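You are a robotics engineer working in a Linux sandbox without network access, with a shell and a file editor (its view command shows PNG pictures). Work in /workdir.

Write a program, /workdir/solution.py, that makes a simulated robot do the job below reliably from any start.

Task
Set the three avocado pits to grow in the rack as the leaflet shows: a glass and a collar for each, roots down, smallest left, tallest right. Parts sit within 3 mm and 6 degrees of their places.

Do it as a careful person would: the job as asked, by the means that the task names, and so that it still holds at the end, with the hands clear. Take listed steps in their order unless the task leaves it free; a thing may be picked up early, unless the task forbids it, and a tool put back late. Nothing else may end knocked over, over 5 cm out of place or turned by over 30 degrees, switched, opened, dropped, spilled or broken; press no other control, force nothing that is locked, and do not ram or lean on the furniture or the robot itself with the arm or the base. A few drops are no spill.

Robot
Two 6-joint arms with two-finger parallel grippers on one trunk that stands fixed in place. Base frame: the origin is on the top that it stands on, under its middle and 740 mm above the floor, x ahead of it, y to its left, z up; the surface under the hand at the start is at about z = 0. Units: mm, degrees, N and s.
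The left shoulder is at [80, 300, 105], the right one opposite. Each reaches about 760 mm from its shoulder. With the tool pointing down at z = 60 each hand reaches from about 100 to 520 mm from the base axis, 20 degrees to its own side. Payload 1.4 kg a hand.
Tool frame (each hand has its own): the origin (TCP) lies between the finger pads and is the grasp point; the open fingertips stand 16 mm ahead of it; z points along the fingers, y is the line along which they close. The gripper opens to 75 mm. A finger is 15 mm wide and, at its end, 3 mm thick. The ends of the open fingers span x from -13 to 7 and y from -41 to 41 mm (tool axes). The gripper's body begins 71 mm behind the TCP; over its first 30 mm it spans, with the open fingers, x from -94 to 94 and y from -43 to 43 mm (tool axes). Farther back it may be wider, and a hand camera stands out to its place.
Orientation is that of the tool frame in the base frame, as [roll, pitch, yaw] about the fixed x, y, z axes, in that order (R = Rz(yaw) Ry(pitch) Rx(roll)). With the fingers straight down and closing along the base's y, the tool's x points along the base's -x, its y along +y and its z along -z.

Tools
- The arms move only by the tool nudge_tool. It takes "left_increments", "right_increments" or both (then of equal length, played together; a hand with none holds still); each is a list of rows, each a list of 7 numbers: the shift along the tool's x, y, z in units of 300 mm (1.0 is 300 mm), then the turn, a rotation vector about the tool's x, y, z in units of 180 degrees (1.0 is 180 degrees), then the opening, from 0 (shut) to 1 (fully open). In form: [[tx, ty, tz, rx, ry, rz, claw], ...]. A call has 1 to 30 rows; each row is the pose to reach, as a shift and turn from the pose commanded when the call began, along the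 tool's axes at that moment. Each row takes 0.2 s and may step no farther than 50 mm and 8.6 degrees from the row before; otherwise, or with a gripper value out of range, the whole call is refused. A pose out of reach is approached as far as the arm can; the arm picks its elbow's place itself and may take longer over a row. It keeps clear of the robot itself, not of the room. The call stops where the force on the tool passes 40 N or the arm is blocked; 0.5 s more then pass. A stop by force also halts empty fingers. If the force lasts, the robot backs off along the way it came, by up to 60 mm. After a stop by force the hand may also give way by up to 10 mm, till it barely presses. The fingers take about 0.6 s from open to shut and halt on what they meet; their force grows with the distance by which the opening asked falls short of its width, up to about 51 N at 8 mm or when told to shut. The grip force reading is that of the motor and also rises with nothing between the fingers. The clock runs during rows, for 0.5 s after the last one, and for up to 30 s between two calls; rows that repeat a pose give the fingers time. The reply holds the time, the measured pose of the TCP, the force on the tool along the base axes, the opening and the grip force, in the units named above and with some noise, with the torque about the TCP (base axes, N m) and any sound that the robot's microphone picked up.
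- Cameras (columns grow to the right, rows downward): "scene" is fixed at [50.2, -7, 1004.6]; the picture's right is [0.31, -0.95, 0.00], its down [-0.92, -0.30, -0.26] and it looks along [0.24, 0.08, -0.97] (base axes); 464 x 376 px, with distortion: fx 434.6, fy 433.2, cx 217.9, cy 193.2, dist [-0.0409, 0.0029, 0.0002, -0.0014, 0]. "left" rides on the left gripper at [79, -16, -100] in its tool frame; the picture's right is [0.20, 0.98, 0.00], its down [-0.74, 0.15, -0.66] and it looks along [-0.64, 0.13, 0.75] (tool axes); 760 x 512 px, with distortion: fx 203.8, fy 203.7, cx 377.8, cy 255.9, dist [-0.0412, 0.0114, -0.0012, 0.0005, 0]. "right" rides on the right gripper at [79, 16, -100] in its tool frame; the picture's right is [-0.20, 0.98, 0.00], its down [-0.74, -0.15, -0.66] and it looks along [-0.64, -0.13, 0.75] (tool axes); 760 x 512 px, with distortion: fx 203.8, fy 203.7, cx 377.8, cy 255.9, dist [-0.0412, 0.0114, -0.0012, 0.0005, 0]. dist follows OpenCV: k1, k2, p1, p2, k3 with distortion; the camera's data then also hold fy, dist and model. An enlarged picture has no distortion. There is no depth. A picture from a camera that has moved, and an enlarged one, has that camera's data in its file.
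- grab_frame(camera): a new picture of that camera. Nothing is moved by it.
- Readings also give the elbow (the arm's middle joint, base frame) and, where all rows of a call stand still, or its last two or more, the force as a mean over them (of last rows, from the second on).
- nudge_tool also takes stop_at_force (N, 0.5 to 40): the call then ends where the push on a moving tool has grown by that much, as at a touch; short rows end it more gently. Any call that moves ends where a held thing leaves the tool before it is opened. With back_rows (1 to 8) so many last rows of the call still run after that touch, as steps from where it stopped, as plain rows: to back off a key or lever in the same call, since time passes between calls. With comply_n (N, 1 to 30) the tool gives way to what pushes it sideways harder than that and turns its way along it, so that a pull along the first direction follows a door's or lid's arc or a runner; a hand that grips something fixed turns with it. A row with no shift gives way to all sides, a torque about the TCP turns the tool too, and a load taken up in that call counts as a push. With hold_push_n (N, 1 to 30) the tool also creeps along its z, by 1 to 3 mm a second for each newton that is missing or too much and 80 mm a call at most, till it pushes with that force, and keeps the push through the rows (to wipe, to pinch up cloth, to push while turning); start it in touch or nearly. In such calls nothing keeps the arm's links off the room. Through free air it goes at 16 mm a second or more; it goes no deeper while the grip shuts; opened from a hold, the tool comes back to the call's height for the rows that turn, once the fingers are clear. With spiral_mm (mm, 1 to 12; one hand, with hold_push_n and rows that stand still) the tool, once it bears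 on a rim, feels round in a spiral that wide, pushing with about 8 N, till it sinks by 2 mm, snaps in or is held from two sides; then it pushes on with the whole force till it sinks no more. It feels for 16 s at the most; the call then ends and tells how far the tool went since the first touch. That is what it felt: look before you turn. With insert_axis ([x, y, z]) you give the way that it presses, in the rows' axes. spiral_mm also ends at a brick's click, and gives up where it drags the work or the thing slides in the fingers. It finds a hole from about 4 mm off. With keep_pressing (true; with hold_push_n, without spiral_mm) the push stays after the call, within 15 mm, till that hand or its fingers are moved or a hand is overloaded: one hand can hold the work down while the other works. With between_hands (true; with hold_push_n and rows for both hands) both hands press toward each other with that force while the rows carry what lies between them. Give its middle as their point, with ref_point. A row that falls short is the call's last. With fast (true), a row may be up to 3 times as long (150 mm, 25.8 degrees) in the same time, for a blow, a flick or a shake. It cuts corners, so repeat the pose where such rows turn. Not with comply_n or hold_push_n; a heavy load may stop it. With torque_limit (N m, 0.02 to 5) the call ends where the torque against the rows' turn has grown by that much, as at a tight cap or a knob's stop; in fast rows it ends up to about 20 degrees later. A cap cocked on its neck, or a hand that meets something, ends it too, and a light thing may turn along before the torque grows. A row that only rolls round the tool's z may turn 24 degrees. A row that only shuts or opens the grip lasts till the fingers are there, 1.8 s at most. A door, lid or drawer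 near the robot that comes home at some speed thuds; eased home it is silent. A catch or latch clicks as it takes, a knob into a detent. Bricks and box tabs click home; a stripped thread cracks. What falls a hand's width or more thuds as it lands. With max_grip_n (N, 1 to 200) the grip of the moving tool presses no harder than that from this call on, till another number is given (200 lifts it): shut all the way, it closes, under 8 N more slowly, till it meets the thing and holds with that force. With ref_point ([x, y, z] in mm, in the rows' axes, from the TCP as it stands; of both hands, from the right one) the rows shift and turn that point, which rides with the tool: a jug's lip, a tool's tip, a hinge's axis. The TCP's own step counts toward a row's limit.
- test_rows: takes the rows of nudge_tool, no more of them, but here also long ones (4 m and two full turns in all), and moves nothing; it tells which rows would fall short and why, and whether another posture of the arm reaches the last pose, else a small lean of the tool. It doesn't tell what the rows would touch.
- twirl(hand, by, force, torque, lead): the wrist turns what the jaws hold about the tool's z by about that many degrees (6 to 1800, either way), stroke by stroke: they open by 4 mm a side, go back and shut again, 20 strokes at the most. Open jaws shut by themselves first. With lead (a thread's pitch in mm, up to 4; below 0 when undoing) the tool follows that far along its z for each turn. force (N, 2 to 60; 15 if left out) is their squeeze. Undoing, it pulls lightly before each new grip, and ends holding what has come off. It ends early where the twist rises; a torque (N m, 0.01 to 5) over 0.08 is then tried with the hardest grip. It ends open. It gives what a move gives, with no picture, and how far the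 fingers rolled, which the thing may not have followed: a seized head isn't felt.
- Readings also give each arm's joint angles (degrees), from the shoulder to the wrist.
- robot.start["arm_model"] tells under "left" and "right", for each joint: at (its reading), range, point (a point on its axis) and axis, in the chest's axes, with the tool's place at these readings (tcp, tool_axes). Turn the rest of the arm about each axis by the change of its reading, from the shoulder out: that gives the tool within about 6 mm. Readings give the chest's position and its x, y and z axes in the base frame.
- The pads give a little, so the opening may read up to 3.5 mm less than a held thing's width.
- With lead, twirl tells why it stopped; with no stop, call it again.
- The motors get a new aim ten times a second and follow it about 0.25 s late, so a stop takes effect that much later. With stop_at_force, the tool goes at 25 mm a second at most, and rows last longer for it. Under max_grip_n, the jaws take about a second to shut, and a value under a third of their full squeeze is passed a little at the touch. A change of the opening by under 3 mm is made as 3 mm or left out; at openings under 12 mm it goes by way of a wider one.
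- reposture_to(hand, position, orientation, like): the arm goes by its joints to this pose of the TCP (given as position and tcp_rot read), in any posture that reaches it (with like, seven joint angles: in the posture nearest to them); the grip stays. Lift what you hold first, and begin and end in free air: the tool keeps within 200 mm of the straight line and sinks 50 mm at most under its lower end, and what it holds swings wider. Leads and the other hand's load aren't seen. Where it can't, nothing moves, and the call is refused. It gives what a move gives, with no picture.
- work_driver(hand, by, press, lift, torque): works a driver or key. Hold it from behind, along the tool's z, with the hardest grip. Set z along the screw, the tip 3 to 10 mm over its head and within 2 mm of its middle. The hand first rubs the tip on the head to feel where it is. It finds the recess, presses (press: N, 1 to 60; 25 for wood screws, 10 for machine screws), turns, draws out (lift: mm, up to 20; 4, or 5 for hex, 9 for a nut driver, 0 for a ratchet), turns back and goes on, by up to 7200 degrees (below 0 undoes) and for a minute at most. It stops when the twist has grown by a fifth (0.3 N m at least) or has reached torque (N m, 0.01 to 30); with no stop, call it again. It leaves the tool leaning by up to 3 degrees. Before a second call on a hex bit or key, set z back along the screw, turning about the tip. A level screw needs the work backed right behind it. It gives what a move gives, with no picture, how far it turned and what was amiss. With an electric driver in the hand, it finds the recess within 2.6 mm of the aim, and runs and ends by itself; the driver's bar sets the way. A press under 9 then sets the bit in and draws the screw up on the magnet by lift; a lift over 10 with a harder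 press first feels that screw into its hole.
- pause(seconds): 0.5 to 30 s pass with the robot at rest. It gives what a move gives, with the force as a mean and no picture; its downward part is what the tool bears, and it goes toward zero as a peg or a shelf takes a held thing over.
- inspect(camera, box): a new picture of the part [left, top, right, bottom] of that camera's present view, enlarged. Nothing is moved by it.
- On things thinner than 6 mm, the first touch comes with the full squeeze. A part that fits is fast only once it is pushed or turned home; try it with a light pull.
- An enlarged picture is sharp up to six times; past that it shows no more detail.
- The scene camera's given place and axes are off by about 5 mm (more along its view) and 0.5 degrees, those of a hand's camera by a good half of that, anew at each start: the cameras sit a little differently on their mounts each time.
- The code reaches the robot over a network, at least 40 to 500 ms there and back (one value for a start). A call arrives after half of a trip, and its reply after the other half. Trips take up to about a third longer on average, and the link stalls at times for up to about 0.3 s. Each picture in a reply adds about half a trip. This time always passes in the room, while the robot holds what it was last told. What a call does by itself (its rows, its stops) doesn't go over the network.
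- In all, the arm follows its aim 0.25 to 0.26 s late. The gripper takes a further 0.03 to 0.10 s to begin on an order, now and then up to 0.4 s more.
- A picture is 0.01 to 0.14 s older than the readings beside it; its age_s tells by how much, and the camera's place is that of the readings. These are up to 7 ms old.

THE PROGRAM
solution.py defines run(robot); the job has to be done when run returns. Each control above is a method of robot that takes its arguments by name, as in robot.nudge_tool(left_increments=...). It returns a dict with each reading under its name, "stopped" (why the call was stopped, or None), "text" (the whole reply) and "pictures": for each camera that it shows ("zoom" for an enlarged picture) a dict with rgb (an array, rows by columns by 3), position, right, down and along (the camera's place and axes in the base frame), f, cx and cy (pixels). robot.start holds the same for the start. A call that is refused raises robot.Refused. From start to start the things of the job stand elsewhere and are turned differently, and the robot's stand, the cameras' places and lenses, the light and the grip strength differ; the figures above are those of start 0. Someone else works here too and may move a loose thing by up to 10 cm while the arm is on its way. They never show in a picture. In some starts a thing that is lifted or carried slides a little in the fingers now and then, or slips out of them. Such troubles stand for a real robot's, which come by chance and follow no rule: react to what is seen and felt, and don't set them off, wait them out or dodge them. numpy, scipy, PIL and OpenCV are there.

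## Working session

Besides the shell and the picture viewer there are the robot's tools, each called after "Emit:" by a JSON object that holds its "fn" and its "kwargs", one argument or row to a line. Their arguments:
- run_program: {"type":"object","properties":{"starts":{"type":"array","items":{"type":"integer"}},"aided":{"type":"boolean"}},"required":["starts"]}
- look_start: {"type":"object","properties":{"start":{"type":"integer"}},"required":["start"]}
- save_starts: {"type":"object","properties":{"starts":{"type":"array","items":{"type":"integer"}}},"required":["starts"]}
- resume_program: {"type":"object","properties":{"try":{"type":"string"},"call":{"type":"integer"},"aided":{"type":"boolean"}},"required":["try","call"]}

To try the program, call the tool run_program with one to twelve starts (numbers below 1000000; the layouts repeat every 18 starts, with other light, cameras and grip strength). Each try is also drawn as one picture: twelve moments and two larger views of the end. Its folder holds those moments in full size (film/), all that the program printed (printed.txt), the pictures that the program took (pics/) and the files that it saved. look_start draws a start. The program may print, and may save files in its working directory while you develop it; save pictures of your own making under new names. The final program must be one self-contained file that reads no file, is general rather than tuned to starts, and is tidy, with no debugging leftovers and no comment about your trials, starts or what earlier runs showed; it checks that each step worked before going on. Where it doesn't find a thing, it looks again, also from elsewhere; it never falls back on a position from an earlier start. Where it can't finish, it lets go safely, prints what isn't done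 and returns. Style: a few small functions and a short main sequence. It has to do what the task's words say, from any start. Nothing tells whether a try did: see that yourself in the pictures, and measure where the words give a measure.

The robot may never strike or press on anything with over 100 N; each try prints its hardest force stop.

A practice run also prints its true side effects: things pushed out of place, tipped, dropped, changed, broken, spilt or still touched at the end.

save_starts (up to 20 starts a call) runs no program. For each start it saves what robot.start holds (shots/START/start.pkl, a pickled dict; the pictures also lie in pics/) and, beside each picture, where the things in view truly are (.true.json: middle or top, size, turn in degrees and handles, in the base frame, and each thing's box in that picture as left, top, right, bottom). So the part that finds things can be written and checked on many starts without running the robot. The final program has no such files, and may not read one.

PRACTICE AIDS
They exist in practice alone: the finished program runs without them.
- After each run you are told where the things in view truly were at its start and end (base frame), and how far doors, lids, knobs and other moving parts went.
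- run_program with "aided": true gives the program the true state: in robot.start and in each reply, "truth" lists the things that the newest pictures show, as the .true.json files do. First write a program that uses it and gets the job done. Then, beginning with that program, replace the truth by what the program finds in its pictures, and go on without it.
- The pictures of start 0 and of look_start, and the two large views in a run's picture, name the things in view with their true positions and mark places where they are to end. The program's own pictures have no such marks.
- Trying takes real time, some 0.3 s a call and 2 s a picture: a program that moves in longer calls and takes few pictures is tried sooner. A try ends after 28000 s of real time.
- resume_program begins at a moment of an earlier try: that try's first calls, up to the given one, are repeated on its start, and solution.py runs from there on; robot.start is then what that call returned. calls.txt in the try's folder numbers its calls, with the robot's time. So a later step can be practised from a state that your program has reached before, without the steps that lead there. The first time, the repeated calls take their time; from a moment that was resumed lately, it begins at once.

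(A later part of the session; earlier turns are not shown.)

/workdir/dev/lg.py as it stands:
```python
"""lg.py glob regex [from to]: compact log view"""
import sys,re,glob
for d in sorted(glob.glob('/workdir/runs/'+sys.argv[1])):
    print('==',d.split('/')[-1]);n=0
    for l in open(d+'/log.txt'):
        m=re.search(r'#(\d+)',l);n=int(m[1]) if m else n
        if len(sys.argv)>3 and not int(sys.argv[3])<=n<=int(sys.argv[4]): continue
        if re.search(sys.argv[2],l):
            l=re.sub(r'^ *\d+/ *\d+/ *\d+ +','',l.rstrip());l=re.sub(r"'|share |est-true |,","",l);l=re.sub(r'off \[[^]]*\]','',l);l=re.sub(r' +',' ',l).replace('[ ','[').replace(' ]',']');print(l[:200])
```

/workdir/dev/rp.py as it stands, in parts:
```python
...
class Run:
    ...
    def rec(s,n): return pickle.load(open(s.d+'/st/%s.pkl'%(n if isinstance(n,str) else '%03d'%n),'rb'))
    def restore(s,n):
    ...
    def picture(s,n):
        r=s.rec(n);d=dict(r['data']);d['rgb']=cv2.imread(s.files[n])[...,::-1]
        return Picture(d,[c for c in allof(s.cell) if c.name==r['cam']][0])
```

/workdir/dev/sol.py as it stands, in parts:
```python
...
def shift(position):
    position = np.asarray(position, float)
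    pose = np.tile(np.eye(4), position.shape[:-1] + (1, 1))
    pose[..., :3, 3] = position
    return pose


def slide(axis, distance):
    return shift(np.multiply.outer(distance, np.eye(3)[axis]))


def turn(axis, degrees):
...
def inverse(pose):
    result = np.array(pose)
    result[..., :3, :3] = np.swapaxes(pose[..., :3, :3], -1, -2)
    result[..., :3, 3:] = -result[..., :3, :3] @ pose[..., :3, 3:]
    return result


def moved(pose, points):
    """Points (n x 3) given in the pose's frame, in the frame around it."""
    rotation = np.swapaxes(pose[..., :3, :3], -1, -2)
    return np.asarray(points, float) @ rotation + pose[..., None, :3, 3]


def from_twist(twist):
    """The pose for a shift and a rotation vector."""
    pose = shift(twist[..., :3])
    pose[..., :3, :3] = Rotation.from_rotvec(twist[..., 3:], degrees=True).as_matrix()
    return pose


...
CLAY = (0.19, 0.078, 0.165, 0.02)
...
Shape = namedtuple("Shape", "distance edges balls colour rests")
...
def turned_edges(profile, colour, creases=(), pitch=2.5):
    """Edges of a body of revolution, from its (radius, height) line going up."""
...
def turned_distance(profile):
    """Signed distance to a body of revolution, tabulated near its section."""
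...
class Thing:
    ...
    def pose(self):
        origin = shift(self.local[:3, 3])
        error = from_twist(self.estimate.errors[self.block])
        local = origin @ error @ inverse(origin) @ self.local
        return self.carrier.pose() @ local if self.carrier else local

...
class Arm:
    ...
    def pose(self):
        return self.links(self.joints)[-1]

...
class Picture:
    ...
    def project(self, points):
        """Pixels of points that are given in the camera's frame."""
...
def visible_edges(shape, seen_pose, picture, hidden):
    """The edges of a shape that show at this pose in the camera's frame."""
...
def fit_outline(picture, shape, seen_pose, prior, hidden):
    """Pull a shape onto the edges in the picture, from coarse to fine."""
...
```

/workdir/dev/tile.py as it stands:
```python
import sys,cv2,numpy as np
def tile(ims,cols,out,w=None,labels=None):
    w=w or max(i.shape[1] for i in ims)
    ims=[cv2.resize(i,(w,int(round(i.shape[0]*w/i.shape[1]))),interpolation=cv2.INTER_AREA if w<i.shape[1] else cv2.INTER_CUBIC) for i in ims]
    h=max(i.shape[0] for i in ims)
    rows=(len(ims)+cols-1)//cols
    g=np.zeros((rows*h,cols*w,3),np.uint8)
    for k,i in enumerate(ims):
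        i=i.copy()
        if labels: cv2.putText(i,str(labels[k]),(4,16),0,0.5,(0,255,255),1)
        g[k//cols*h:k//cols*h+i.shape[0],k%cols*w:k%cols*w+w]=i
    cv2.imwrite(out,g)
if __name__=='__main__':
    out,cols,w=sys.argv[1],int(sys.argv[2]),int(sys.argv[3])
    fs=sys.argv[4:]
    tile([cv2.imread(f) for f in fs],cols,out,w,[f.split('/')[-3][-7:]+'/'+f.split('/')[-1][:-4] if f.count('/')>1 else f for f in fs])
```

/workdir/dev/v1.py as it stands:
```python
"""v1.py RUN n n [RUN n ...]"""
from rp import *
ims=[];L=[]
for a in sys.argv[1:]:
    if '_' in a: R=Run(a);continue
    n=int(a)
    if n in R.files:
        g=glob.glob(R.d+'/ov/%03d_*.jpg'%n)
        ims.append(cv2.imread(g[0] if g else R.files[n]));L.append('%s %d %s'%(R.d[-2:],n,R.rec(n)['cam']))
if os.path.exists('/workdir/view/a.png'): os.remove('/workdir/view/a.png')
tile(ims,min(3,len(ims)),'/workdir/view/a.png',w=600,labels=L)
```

```bash
cd /workdir
python3 dev/lg.py '025_start17' 'IDENT|PICK' 139 260 | head -6; python3 dev/lg.py '025_start18' 'IDENT|PICK|CHECK' 159 424|head -12; python3 dev/lg.py '025_start19' 'IDENT' 228 310 | head -8;  python3 dev/lg.py '025_start22' 'IDENT' 327 360|head -3; python3 dev/lg.py '025_start24' 'IDENT|PICK|SETB' 173 290 | cut -c1-100
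```

```text
== 025_start17
IDENT #151 [368. 168.] 3 [345.] glass tilt 90
PICK #161 left glass lean 30 [415.4 258.1 -0.1]
PICK #209 left glass lean 40 [397.1 69.3 0.1]
IDENT #241 [380. 0.] 2 [357.] glass tilt 91
IDENT #260 [368. 168.] 3 [298.] glass tilt 90
== 025_start18
IDENT #171 [332. 138.] 3 [292.] glass tilt 90
IDENT #188 [308. 228.] 3 [203.] glass tilt 90
PICK #198 left glass lean 78 [305.7 227.7 20.2]
CHECK #302 glass True [0.4 -0.2 -1.2] [1.3 0.9 -0.8] tilt 0.1/180
PICK #312 left collar lean 24 [263.9 97.3 0.3]
CHECK #354 collar True [1. -1. 0.2] [0.7 0.8 0.2] tilt 0.3/0
PICK #359 left collar lean 24 [260.6 226.4 -0.1]
CHECK #397 collar True [0.5 -0.2 0.5] [1.1 0.8 0.6] tilt 0.1/0
PICK #405 left collar lean 24 [277.4 320.5 0.1]
== 025_start19
IDENT #240 [380. 720.] 2 [0.] rejected collar
IDENT #242 [314. -6.] 2 [101.] collar tilt 179
IDENT #284 [320. 6.] 1 [-103.] rejected collar
IDENT #286 [368. -132.] 2 [-41.] rejected collar
IDENT #288 [270.1 -174.3] 1 [-207.] rejected collar
IDENT #290 [195.1 -153.] 1 [-228.] rejected collar
IDENT #300 [320. 6.] 1 [-59.] rejected collar
== 025_start22
IDENT #339 [362. 18.] 1 [-25.] rejected collar
IDENT #341 [387. -43.8] 1 [-362.] rejected collar
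== 025_start24
SETBACK #173 the left arm fell short: dropped
SETBACK #173 the glass isnt in the fingers
IDENT #185 [434. 114.] 3 [349.] glass tilt 90
PICK #189 right glass lean 78 [434.1 118.3 20.]
SETBACK #205 the right arm fell short: stopped in row 5 (right hand): the held thing left the tool; 
SETBACK #205 the glass isnt in the fingers
IDENT #220 [434. 132.] 2 [334.] glass tilt 90
PICK #224 right glass lean 70 [433.1 127.1 20.1]
SETBACK #242 the right arm fell short: stopped in row 6 (right hand): the held thing left the tool; 
SETBACK #242 the glass isnt in the fingers
IDENT #257 [404. 102.] 2 [376.] glass tilt 90
SETBACK #264 no grip takes the glass to its place
IDENT #276 [524. 78.] 2 [273.] glass tilt 90
SETBACK #282 no grip takes the glass to its place
```

```bash
cd /workdir; python3 dev/lg.py '025_start24' 'glass|glide|pick' 196 205 | cut -c1-120;  python3 dev/lg.py '025_start18' ' l glass' 198 215 | cut -c1-120; python3 dev/lg.py '025_start18' 'glass' 299 302 | cut -c1-120; cd dev; python3 v1.py 025_start17 150 151 025_start18 187 188 300 301 025_start19 283 284 286
```

```text
== 025_start24
#196 r glass1 [0.93] n 188 [4.4 -3. -0.] tilt 90.0/90
#198 r glass1 [0.93] n 189 [4.4 -3. -0.] tilt 90.0/90
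SETBACK #205 the glass isnt in the fingers
== 025_start18
#206 l glass2 [0.91] n 188 [0.5 1.6 0.4] tilt 89.6/90
#208 l glass2 [0.90] n 189 [0.6 1.7 0.3] tilt 89.8/90
#213 l glass2 [0.90] n 169 [0.8 2.9 -0.6] tilt 89.1/90
== 025_start18
#300 l glass2 [0.90] n 142 [0.8 1.4 -0.9] tilt 0.9/180
#301 r glass2 [0.97] n 73 [1.3 1. -0.7] tilt 0.2/180
#302 s glass2 [1.00] n 30 [1.3 0.9 -0.8] tilt 0.1/180
CHECK #302 glass True [0.4 -0.2 -1.2] [1.3 0.9 -0.8] tilt 0.1/180
```

View /workdir/view/a.png

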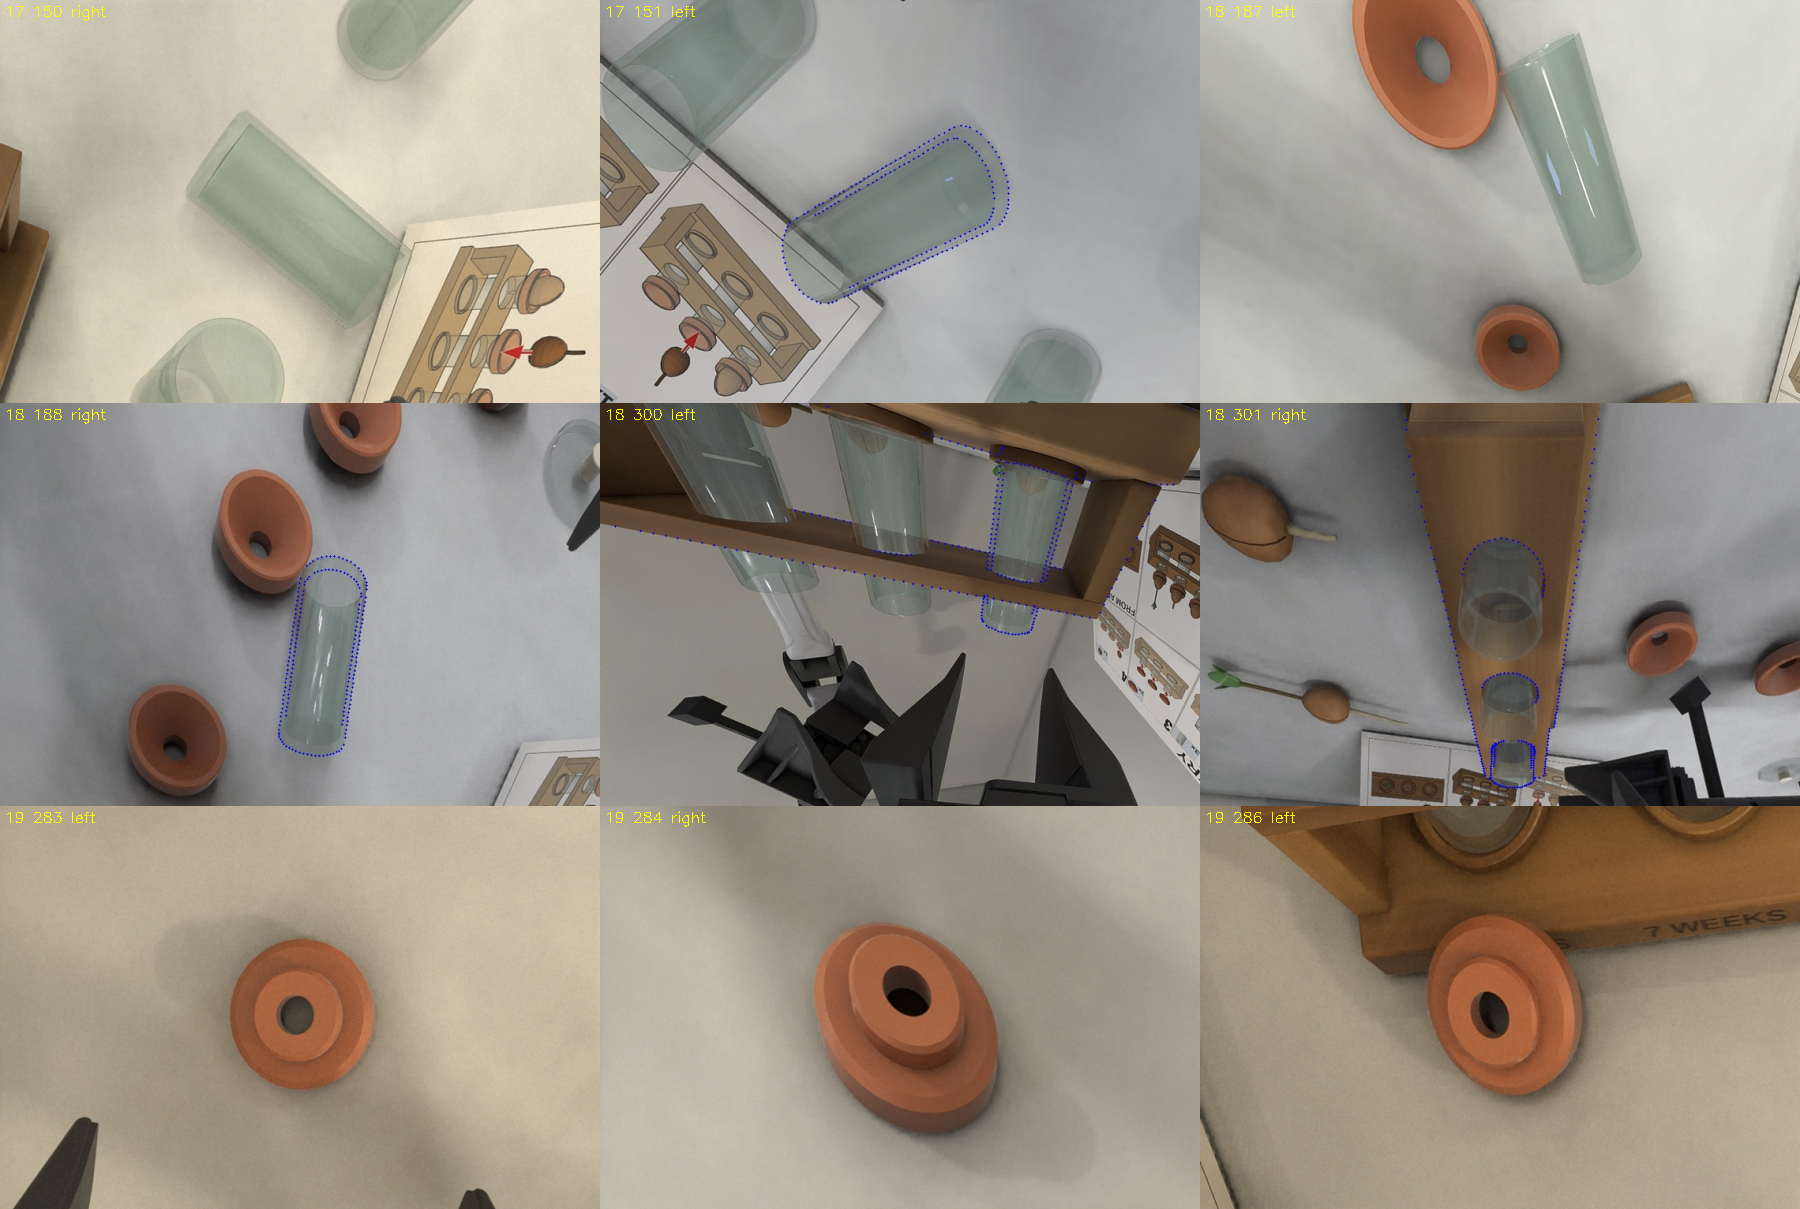

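```bash
cd /workdir/dev; cat > t10.py <<'E'
from rp import *
R=Run('025_start19');c=R.cell
def shape(r0,z0,z1,cr):
    profile=[(7,4),(7,0),(15.3,0),(16.3,z0),(r0,z0),(27,z1),(27,23),(26,24),(23,24),(7,8),(7,4)]
    return Shape(turned_distance(profile),turned_edges(profile,CLAY,creases=cr),None,CLAY,None)
D=[]
for n in R.ns:
    if n in(241,242,283,284,299,300):
        R.restore(n);p=R.picture(n);D.append((p,inverse(p.pose)@shift((320,5,24))@turn(Y,180)))
for n in (285,286):
    R.restore(n);p=R.picture(n);print([t for t in R.rec(n)['truth'] if 'collar' in t['name'] and t['tilt']%180])
    ax=c.rack.pose()[:3,Y];ax=-ax
    D.append((p,inverse(p.pose)@shift((360,-126,22))@turn(Z,np.degrees(np.arctan2(ax[1],ax[0])))@turn(Y,150)@slide(Z,-12)))
none=lambda s:(np.zeros(len(s),bool),np.zeros(len(s),bool))
def fits(sh): return [fit_outline(p,sh,P,np.diag(np.array([4,4,2,2,2,1] if i<6 else [4,4,3,8,8,1])**2.),none) for i,(p,P) in enumerate(D)]
for a in [(26,10,11,[8]),(23,9,13,[8]),(22.5,9,14,[8]),(23,9,12,[8]),(22.5,9,15,[8]),(23,9,13,[1,2,8])]:
    print(a,[(round(float(f.share),2),f.count) for f in fits(shape(*a))])
sh=shape(23,9,13,[1,2,3,4,5,8]);ims=[]
for (p,P),f in list(zip(D,fits(shape(23,9,13,[1,2,8]))))[2:]:
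    P=P@from_twist(f.offset);e=visible_edges(sh,P,p,none);px=p.project(moved(P,e.points));m=px.mean(0);k=500/np.ptp(px,axis=0).max()
    im=cv2.warpAffine(np.clip(p.rgb[...,::-1]*1.3,0,255).astype(np.uint8),np.array([[k,0,300-k*m[0]],[0,k,280-k*m[1]]]),(600,560))
    for q in (px-m)*k+(300,280): cv2.circle(im,tuple(np.rint(q).astype(int)),2,(255,0,0),-1)
    ims.append(im)
os.remove('/workdir/view/a.png');tile(ims,3,'/workdir/view/a.png',w=500)
E
python3 t10.py
```

```text
[]
[]
(26, 10, 11, [8]) [(0.86, 74), (0.9, 68), (0.99, 76), (0.8, 75), (0.99, 73), (0.78, 76), (0.43, 79), (0.74, 78)]
(23, 9, 13, [8]) [(0.87, 76), (0.9, 70), (0.99, 76), (0.82, 74), (0.99, 76), (0.84, 73), (0.44, 77), (0.72, 76)]
(22.5, 9, 14, [8]) [(0.91, 74), (0.78, 67), (0.99, 77), (0.79, 75), (1.0, 76), (0.85, 71), (0.39, 79), (0.68, 76)]
(23, 9, 12, [8]) [(0.86, 76), (0.89, 65), (0.99, 78), (0.79, 76), (0.99, 77), (0.84, 73), (0.42, 71), (0.71, 77)]
(22.5, 9, 15, [8]) [(0.89, 72), (0.73, 67), (0.99, 75), (0.79, 77), (1.0, 75), (0.83, 75), (0.4, 75), (0.72, 75)]
(23, 9, 13, [1, 2, 8]) [(0.9, 128), (0.91, 112), (0.99, 130), (0.8, 132), (0.98, 132), (0.85, 134), (0.27, 134), (0.65, 131)]
```

View /workdir/view/a.png

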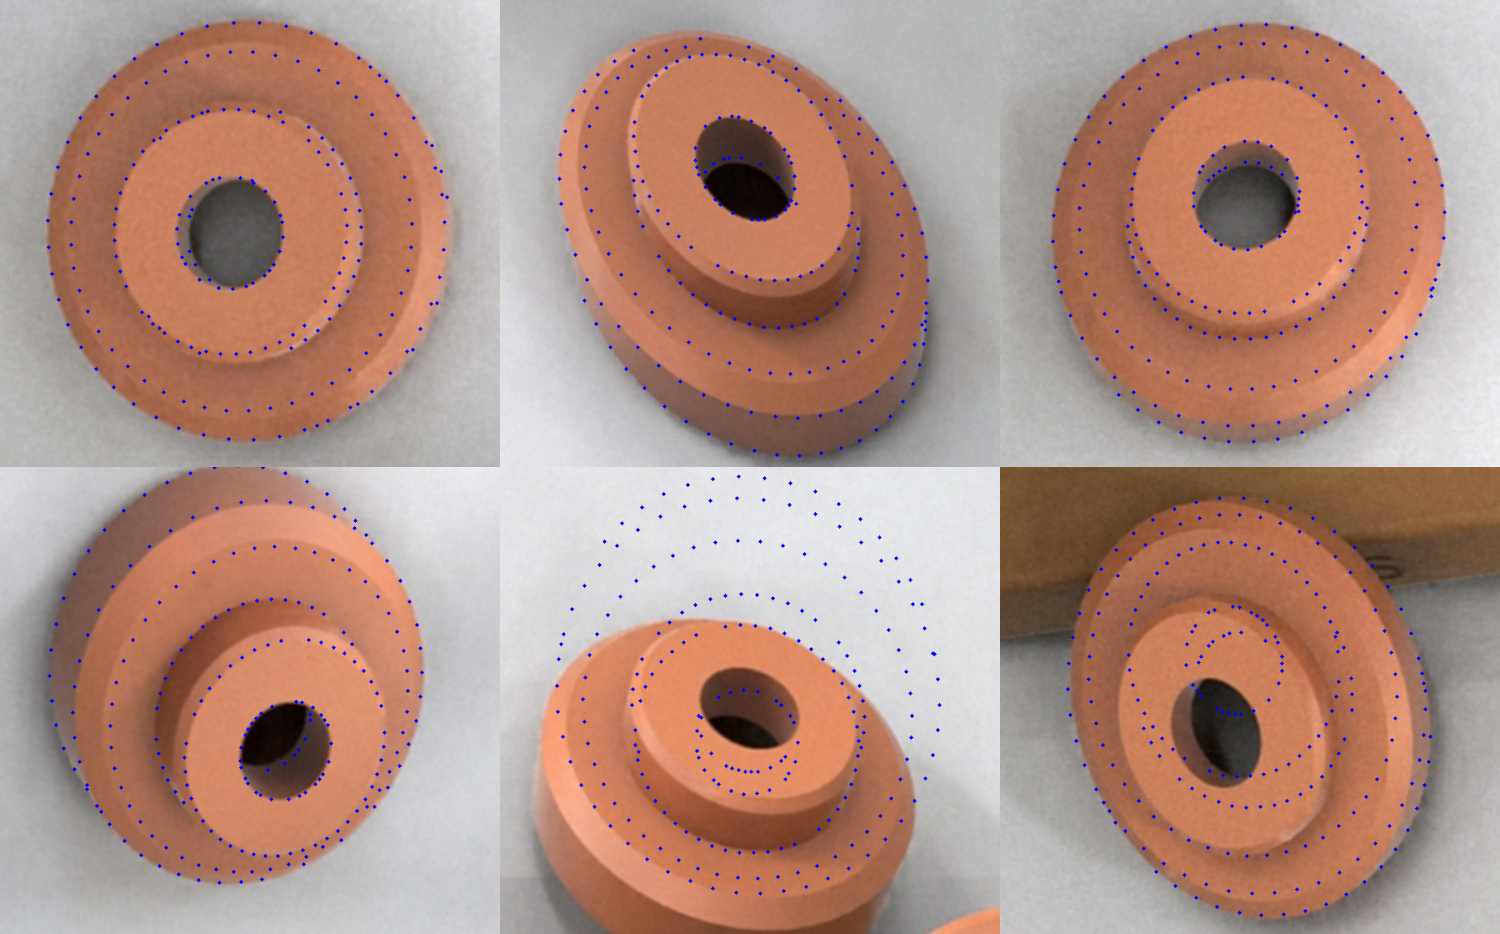

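```bash
cd /workdir && ls && wc -l src/*.py && cat src/00_head.py src/10_pose.py src/20_shape.py
```

```text
dev
pics
runs
shots
solution.py
src
start0
view
   30 src/00_head.py
   61 src/10_pose.py
  187 src/20_shape.py
  249 src/30_arm.py
  192 src/40_pic.py
  236 src/50_cell.py
  151 src/60_look.py
  232 src/70_find.py
  322 src/80_job.py
 1660 total
"""Set three avocado pits to grow in the sprouting rack.

The outlines of known shapes are fitted to the pictures. One Kalman filter takes
these fits and keeps both the places of the things and the errors of the arms
and cameras. Grips and paths are planned on that estimate, and each part is
looked at before it is taken, while it is held and after it is let go.

Units are mm, degrees and N. A pose is a 4 x 4 matrix; most functions also take
a stack of them.
"""
from collections import namedtuple
from contextlib import suppress
from itertools import accumulate, islice, product

import cv2
import numpy as np
from scipy import ndimage
from scipy.spatial.transform import Rotation

X, Y, Z = 0, 1, 2


class Setback(Exception):
    """A step did not work out; the job may go on after a new look."""


class Blocked(Setback):
    """There is no free way for a move, and nothing has moved."""


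# ------------------------------------------------------------------------ poses

def shift(position):
    position = np.asarray(position, float)
    pose = np.tile(np.eye(4), position.shape[:-1] + (1, 1))
    pose[..., :3, 3] = position
    return pose


def slide(axis, distance):
    return shift(np.multiply.outer(distance, np.eye(3)[axis]))


def turn(axis, degrees):
    angle = np.radians(degrees)
    pose = np.tile(np.eye(4), np.shape(angle) + (1, 1))
    i, j = (axis + 1) % 3, (axis + 2) % 3
    pose[..., i, i] = pose[..., j, j] = np.cos(angle)
    pose[..., j, i], pose[..., i, j] = np.sin(angle), -np.sin(angle)
    return pose


def inverse(pose):
    result = np.array(pose)
    result[..., :3, :3] = np.swapaxes(pose[..., :3, :3], -1, -2)
    result[..., :3, 3:] = -result[..., :3, :3] @ pose[..., :3, 3:]
    return result


def moved(pose, points):
    """Points (n x 3) given in the pose's frame, in the frame around it."""
    rotation = np.swapaxes(pose[..., :3, :3], -1, -2)
    return np.asarray(points, float) @ rotation + pose[..., None, :3, 3]


def from_twist(twist):
    """The pose for a shift and a rotation vector."""
    pose = shift(twist[..., :3])
    pose[..., :3, :3] = Rotation.from_rotvec(twist[..., 3:], degrees=True).as_matrix()
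    return pose


def twist_between(start, end):
    """Shift and rotation vector from one pose to another, in the first one's axes."""
    step = inverse(start) @ end
    rotation = Rotation.from_matrix(step[..., :3, :3]).as_rotvec(degrees=True)
    return np.concatenate([step[..., :3, 3], rotation], -1)


def length(vectors):
    return np.sqrt(np.einsum("...i,...i", vectors, vectors))


def unit(vectors):
    return vectors / (length(vectors)[..., None] + 1e-9)


def tilt(pose):
    return np.degrees(np.arccos(np.clip(pose[..., Z, Z], -1, 1)))


# ----------------------------------------------------------------------- shapes

# A colour is (red - green, green - blue) over the brightness, how far a pixel of
# it may stray from that, and the least step that its outline shows.
WOOD = (0.115, 0.11, 0.145, 0.02)
CLAY = (0.19, 0.078, 0.165, 0.02)
SEED = (0.15, 0.115, 0.15, 0.015)
ROOT = (0.035, 0.075, 0.07, 0.015)
STEM = (0.06, 0.14, 0.11, 0.02)
PRINT = (0.07, 0.07, 0.1, 0.02)
GLASS = (-0.05, 0.03, 9.0, 0.003)

# Short pieces of edge: where they are, how they run, the normals of the two
# faces that meet there, the colour inside, and whether the edge also shows
# where it is no outline.
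Edges = namedtuple("Edges", "points tangents normals colours creases")
# distance: signed distance function. balls: spheres (x, y, z, r) that fill it.
# rests: the poses in which it can stand or lie on the table.
Shape = namedtuple("Shape", "distance edges balls colour rests")


def joined(parts):
    return Edges(*(np.concatenate(column) for column in zip(*parts)))


def edge_pieces(points, tangents, first, second, colour, crease=False):
    points, tangents, first, second = np.broadcast_arrays(points, tangents, first, second)
    count = len(points)
    return Edges(points, tangents, np.stack([first, second], 1),
                 np.tile(colour, (count, 1)), np.full(count, crease))


def straight_edge(start, end, first, second):
    run = np.subtract(end, start, dtype=float)
    points = np.linspace(start, end, int(length(run) / 5) + 2)[1:-1]
    return edge_pieces(points, unit(run), first, second, WOOD)


def around(radius, height, offset=0.0):
    angles = np.radians(np.arange(0, 360, 7.5) + offset)
    return np.c_[radius * np.cos(angles), radius * np.sin(angles), np.full(48, height)]


def round_edge(corner, first, second, colour, crease=False, centre=(0, 0, 0)):
    """A circle; the corner and the two normals are given as (radial, axial)."""
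    edges = edge_pieces(around(*corner) + centre, around(1, 0, 90), around(*first),
                        around(*second), colour, crease)
    return Edges(*(column[::int(6 / corner[0]) + 1] for column in edges))


def turned_edges(profile, colour, creases=(), pitch=2.5):
    """Edges of a body of revolution, from its (radius, height) line going up."""
    profile = np.array(profile, float)
    runs = np.diff(profile, axis=0)
    normals = unit(runs)[:, ::-1] * (1, -1)
    parts = [round_edge(profile[i], normals[i - 1], normals[i], colour, i in creases)
             for i in range(1, len(runs))]
    for start, run, normal in zip(profile, runs, normals):
        count = int(length(run) / pitch) + 1
        for part in (np.arange(count) + 0.5) / count:
            parts.append(edge_pieces(
                around(*(start + part * run), 3.75), around(*unit(run), 3.75),
                around(*normal), around(*normal, 7.5), colour))
    return joined(parts)


def turned_distance(profile):
    """Signed distance to a body of revolution, tabulated near its section."""
    low, high, fine = np.array([-90, -120]), np.array([90, 160]), 4
    section = np.vstack([profile, np.array(profile)[::-1] * (-1, 1)])
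    mask = np.zeros((fine * (high - low) + 1)[::-1], np.uint8)
    cv2.fillPoly(mask, [np.rint((section - low) * fine).astype(np.int32)], 1)
    table = (ndimage.distance_transform_edt(1 - mask)
             - ndimage.distance_transform_edt(mask)) / fine

    def distance(points):
        place = np.stack([length(points[..., :2]), points[..., Z]], -1)
        near = np.clip(place, low, high)
        cell = np.rint((near - low) * fine).astype(int)
        listed = table[cell[..., 1], cell[..., 0]]
        return np.copysign(np.hypot(listed, length(place - near)), listed)
    return distance


def box_distance(points, centre, half):
    beyond = np.abs(points - centre) - half
    return length(np.maximum(beyond, 0)) + np.minimum(beyond.max(-1), 0)


def ball_distance(points, centres, radii):
    squares = (length(points)[..., None] ** 2 + length(centres)[..., None, :] ** 2
               - 2 * points @ np.swapaxes(centres, -1, -2))
    return (np.sqrt(np.abs(squares)) - radii).min(-1)


def ball_row(start, end, radius, count):
    return np.c_[np.linspace(start, end, count), np.full(count, radius)]


def ball_ring(radius, height, size):
    return np.c_[around(radius - size, height)[::6], np.full(8, size)]


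def lying(height):
    return slide(Z, height) @ turn(Z, np.arange(0, 360, 15)) @ turn(Y, 90)


HOLE_PITCH, HOLE_RADIUS, RACK_FLOOR, RACK_TOP, COLLAR_TOP = 78, 20.6, 20, 82, 24


def rack_distance(points):
    folded = np.concatenate([np.abs(points[..., :2]), points[..., 2:]], -1)
    off_hole = np.minimum(folded[..., X], np.abs(folded[..., X] - HOLE_PITCH))
    top = np.maximum(box_distance(folded, (0, 0, 77), (130, 32, 5)),
                     HOLE_RADIUS - np.hypot(off_hole, folded[..., Y]))
    base = box_distance(folded, (0, 0, 11), (130, 45, 9))
    post = box_distance(folded, (123, 0, 46), (7, 32, 26))
    return np.minimum(top, np.minimum(base, post))


def rack_shape():
    """The origin is under the middle; the labelled front looks along -y."""
    parts = []
    for (width, z, up), side in product(
            [(31.9, 81.8, 1), (31.9, 72.3, -1), (44.8, 19.5, 1), (44.8, 2.5, -1)], (-1, 1)):
        x, y = 129.75 * side, width * side
        parts.append(straight_edge((-x, y, z), (x, y, z), (0, 0, up), (0, side, 0)))
        parts.append(straight_edge((x, -y, z), (x, y, z), (0, 0, up), (side, 0, 0)))
    for end, side in product((-1, 1), repeat=2):
        x, y = 129.75 * end, 31.8 * side
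        parts.append(straight_edge((x, y, 20), (x, y, 82), (end, 0, 0), (0, side, 0)))
    for x, (z, up) in product((-HOLE_PITCH, 0, HOLE_PITCH), [(82, 1), (72.3, -1)]):
        parts.append(round_edge((HOLE_RADIUS, z), (0, up), (-1, 0), WOOD, up > 0, (x, 0, 0)))
    return Shape(rack_distance, joined(parts), None, WOOD, turn(Z, np.arange(0, 180, 6)))


def glass_shape():
    """The origin is in the middle of the foot."""
    profile = [(0, 0), (18.8, 0), (20, 1.2), (20, 90), (0, 90)]
    edges = [turned_edges(profile, GLASS), turned_edges([(0, 5.7), (17.2, 5.7), (17.2, 80)], GLASS)]
    balls = [ball_row((0, 0, 20), (0, 0, 70), 20, 4), ball_ring(20, 4, 4), ball_ring(20, 86, 4)]
    return Shape(turned_distance(profile), joined(edges), np.vstack(balls), GLASS,
                 [np.eye(4), *lying(20)])


def collar_shape():
    """The origin is in the middle of the foot."""
    profile = [(7, 4), (7, 0), (15.3, 0), (16.3, 10), (26, 10), (27, 11), (27, 23), (26, 24),
               (23, 24), (7, 8), (7, 4)]
    balls = [ball_ring(27.5, 17, 8), ball_ring(17, 8, 8)]
    return Shape(turned_distance(profile), turned_edges(profile, CLAY, creases=[8]),
                 np.vstack(balls), CLAY, [np.eye(4), slide(Z, 24) @ turn(Y, 180)])


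def pit_shape(root_end, stem_end, leafy=False):
    """The origin is the centre of the seed's round end; the stem points along z."""
    seed = [(2.3, -18.2), (6, -17.3), (12.3, -13.8), (16.8, -7.5), (18.4, -0.5), (17.3, 7.8),
            (14, 15.5), (8.8, 22), (2, 25.5)]
    root = [(0, root_end), (1.3, root_end), seed[0]]
    stem = [seed[-1], (1.7, stem_end), (0, stem_end)]
    crown = [(11, stem_end + 14), (12, stem_end + 28), (0, stem_end + 28)]
    edges = [turned_edges(seed, SEED), turned_edges(root, ROOT, pitch=4)]
    balls = [[(0, 0, 0, 18), (0, 0, 11, 14)], ball_row((0, 0, root_end + 2), (0, 0, -25), 2, 6)]
    if stem_end > 30:
        edges.append(turned_edges(stem[:2] if leafy else stem, STEM))
        balls.append(ball_row((0, 0, 31), (0, 0, stem_end - 2), 2, 5))
    if leafy:
        balls.append([(0, 0, stem_end + 18, 13)])
    profile = root + seed + (stem[:2] + crown if leafy else stem)
    return Shape(turned_distance(profile), joined(edges), np.vstack(balls), SEED, lying(17.7))


def leaflet_shape():
    """A slanted board on a prop; the origin is in the middle of its lower edge."""
    slant = turn(X, -30)

    def distance(points):
        return box_distance(moved(inverse(slant), points), (0, 200, 153), (210, 200, 153))
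    middles = zip([-150, -50, 50, 150] * 2, [197, 187, 184, 180, 44, 36, 56, 66])
    drawings = []
    for (x, z), angle in product(middles, np.radians(np.arange(0, 360, 15))):
        outward = np.array([np.cos(angle), 0, np.sin(angle)])
        point, normal = moved(slant, [outward * (44, 0, 17) + (x, 0, z), outward])
        drawings.append(edge_pieces([point], normal, normal, normal, PRINT))
    return Shape(distance, joined(drawings), None, PRINT, turn(Z, np.arange(-130, -50, 3)))
```

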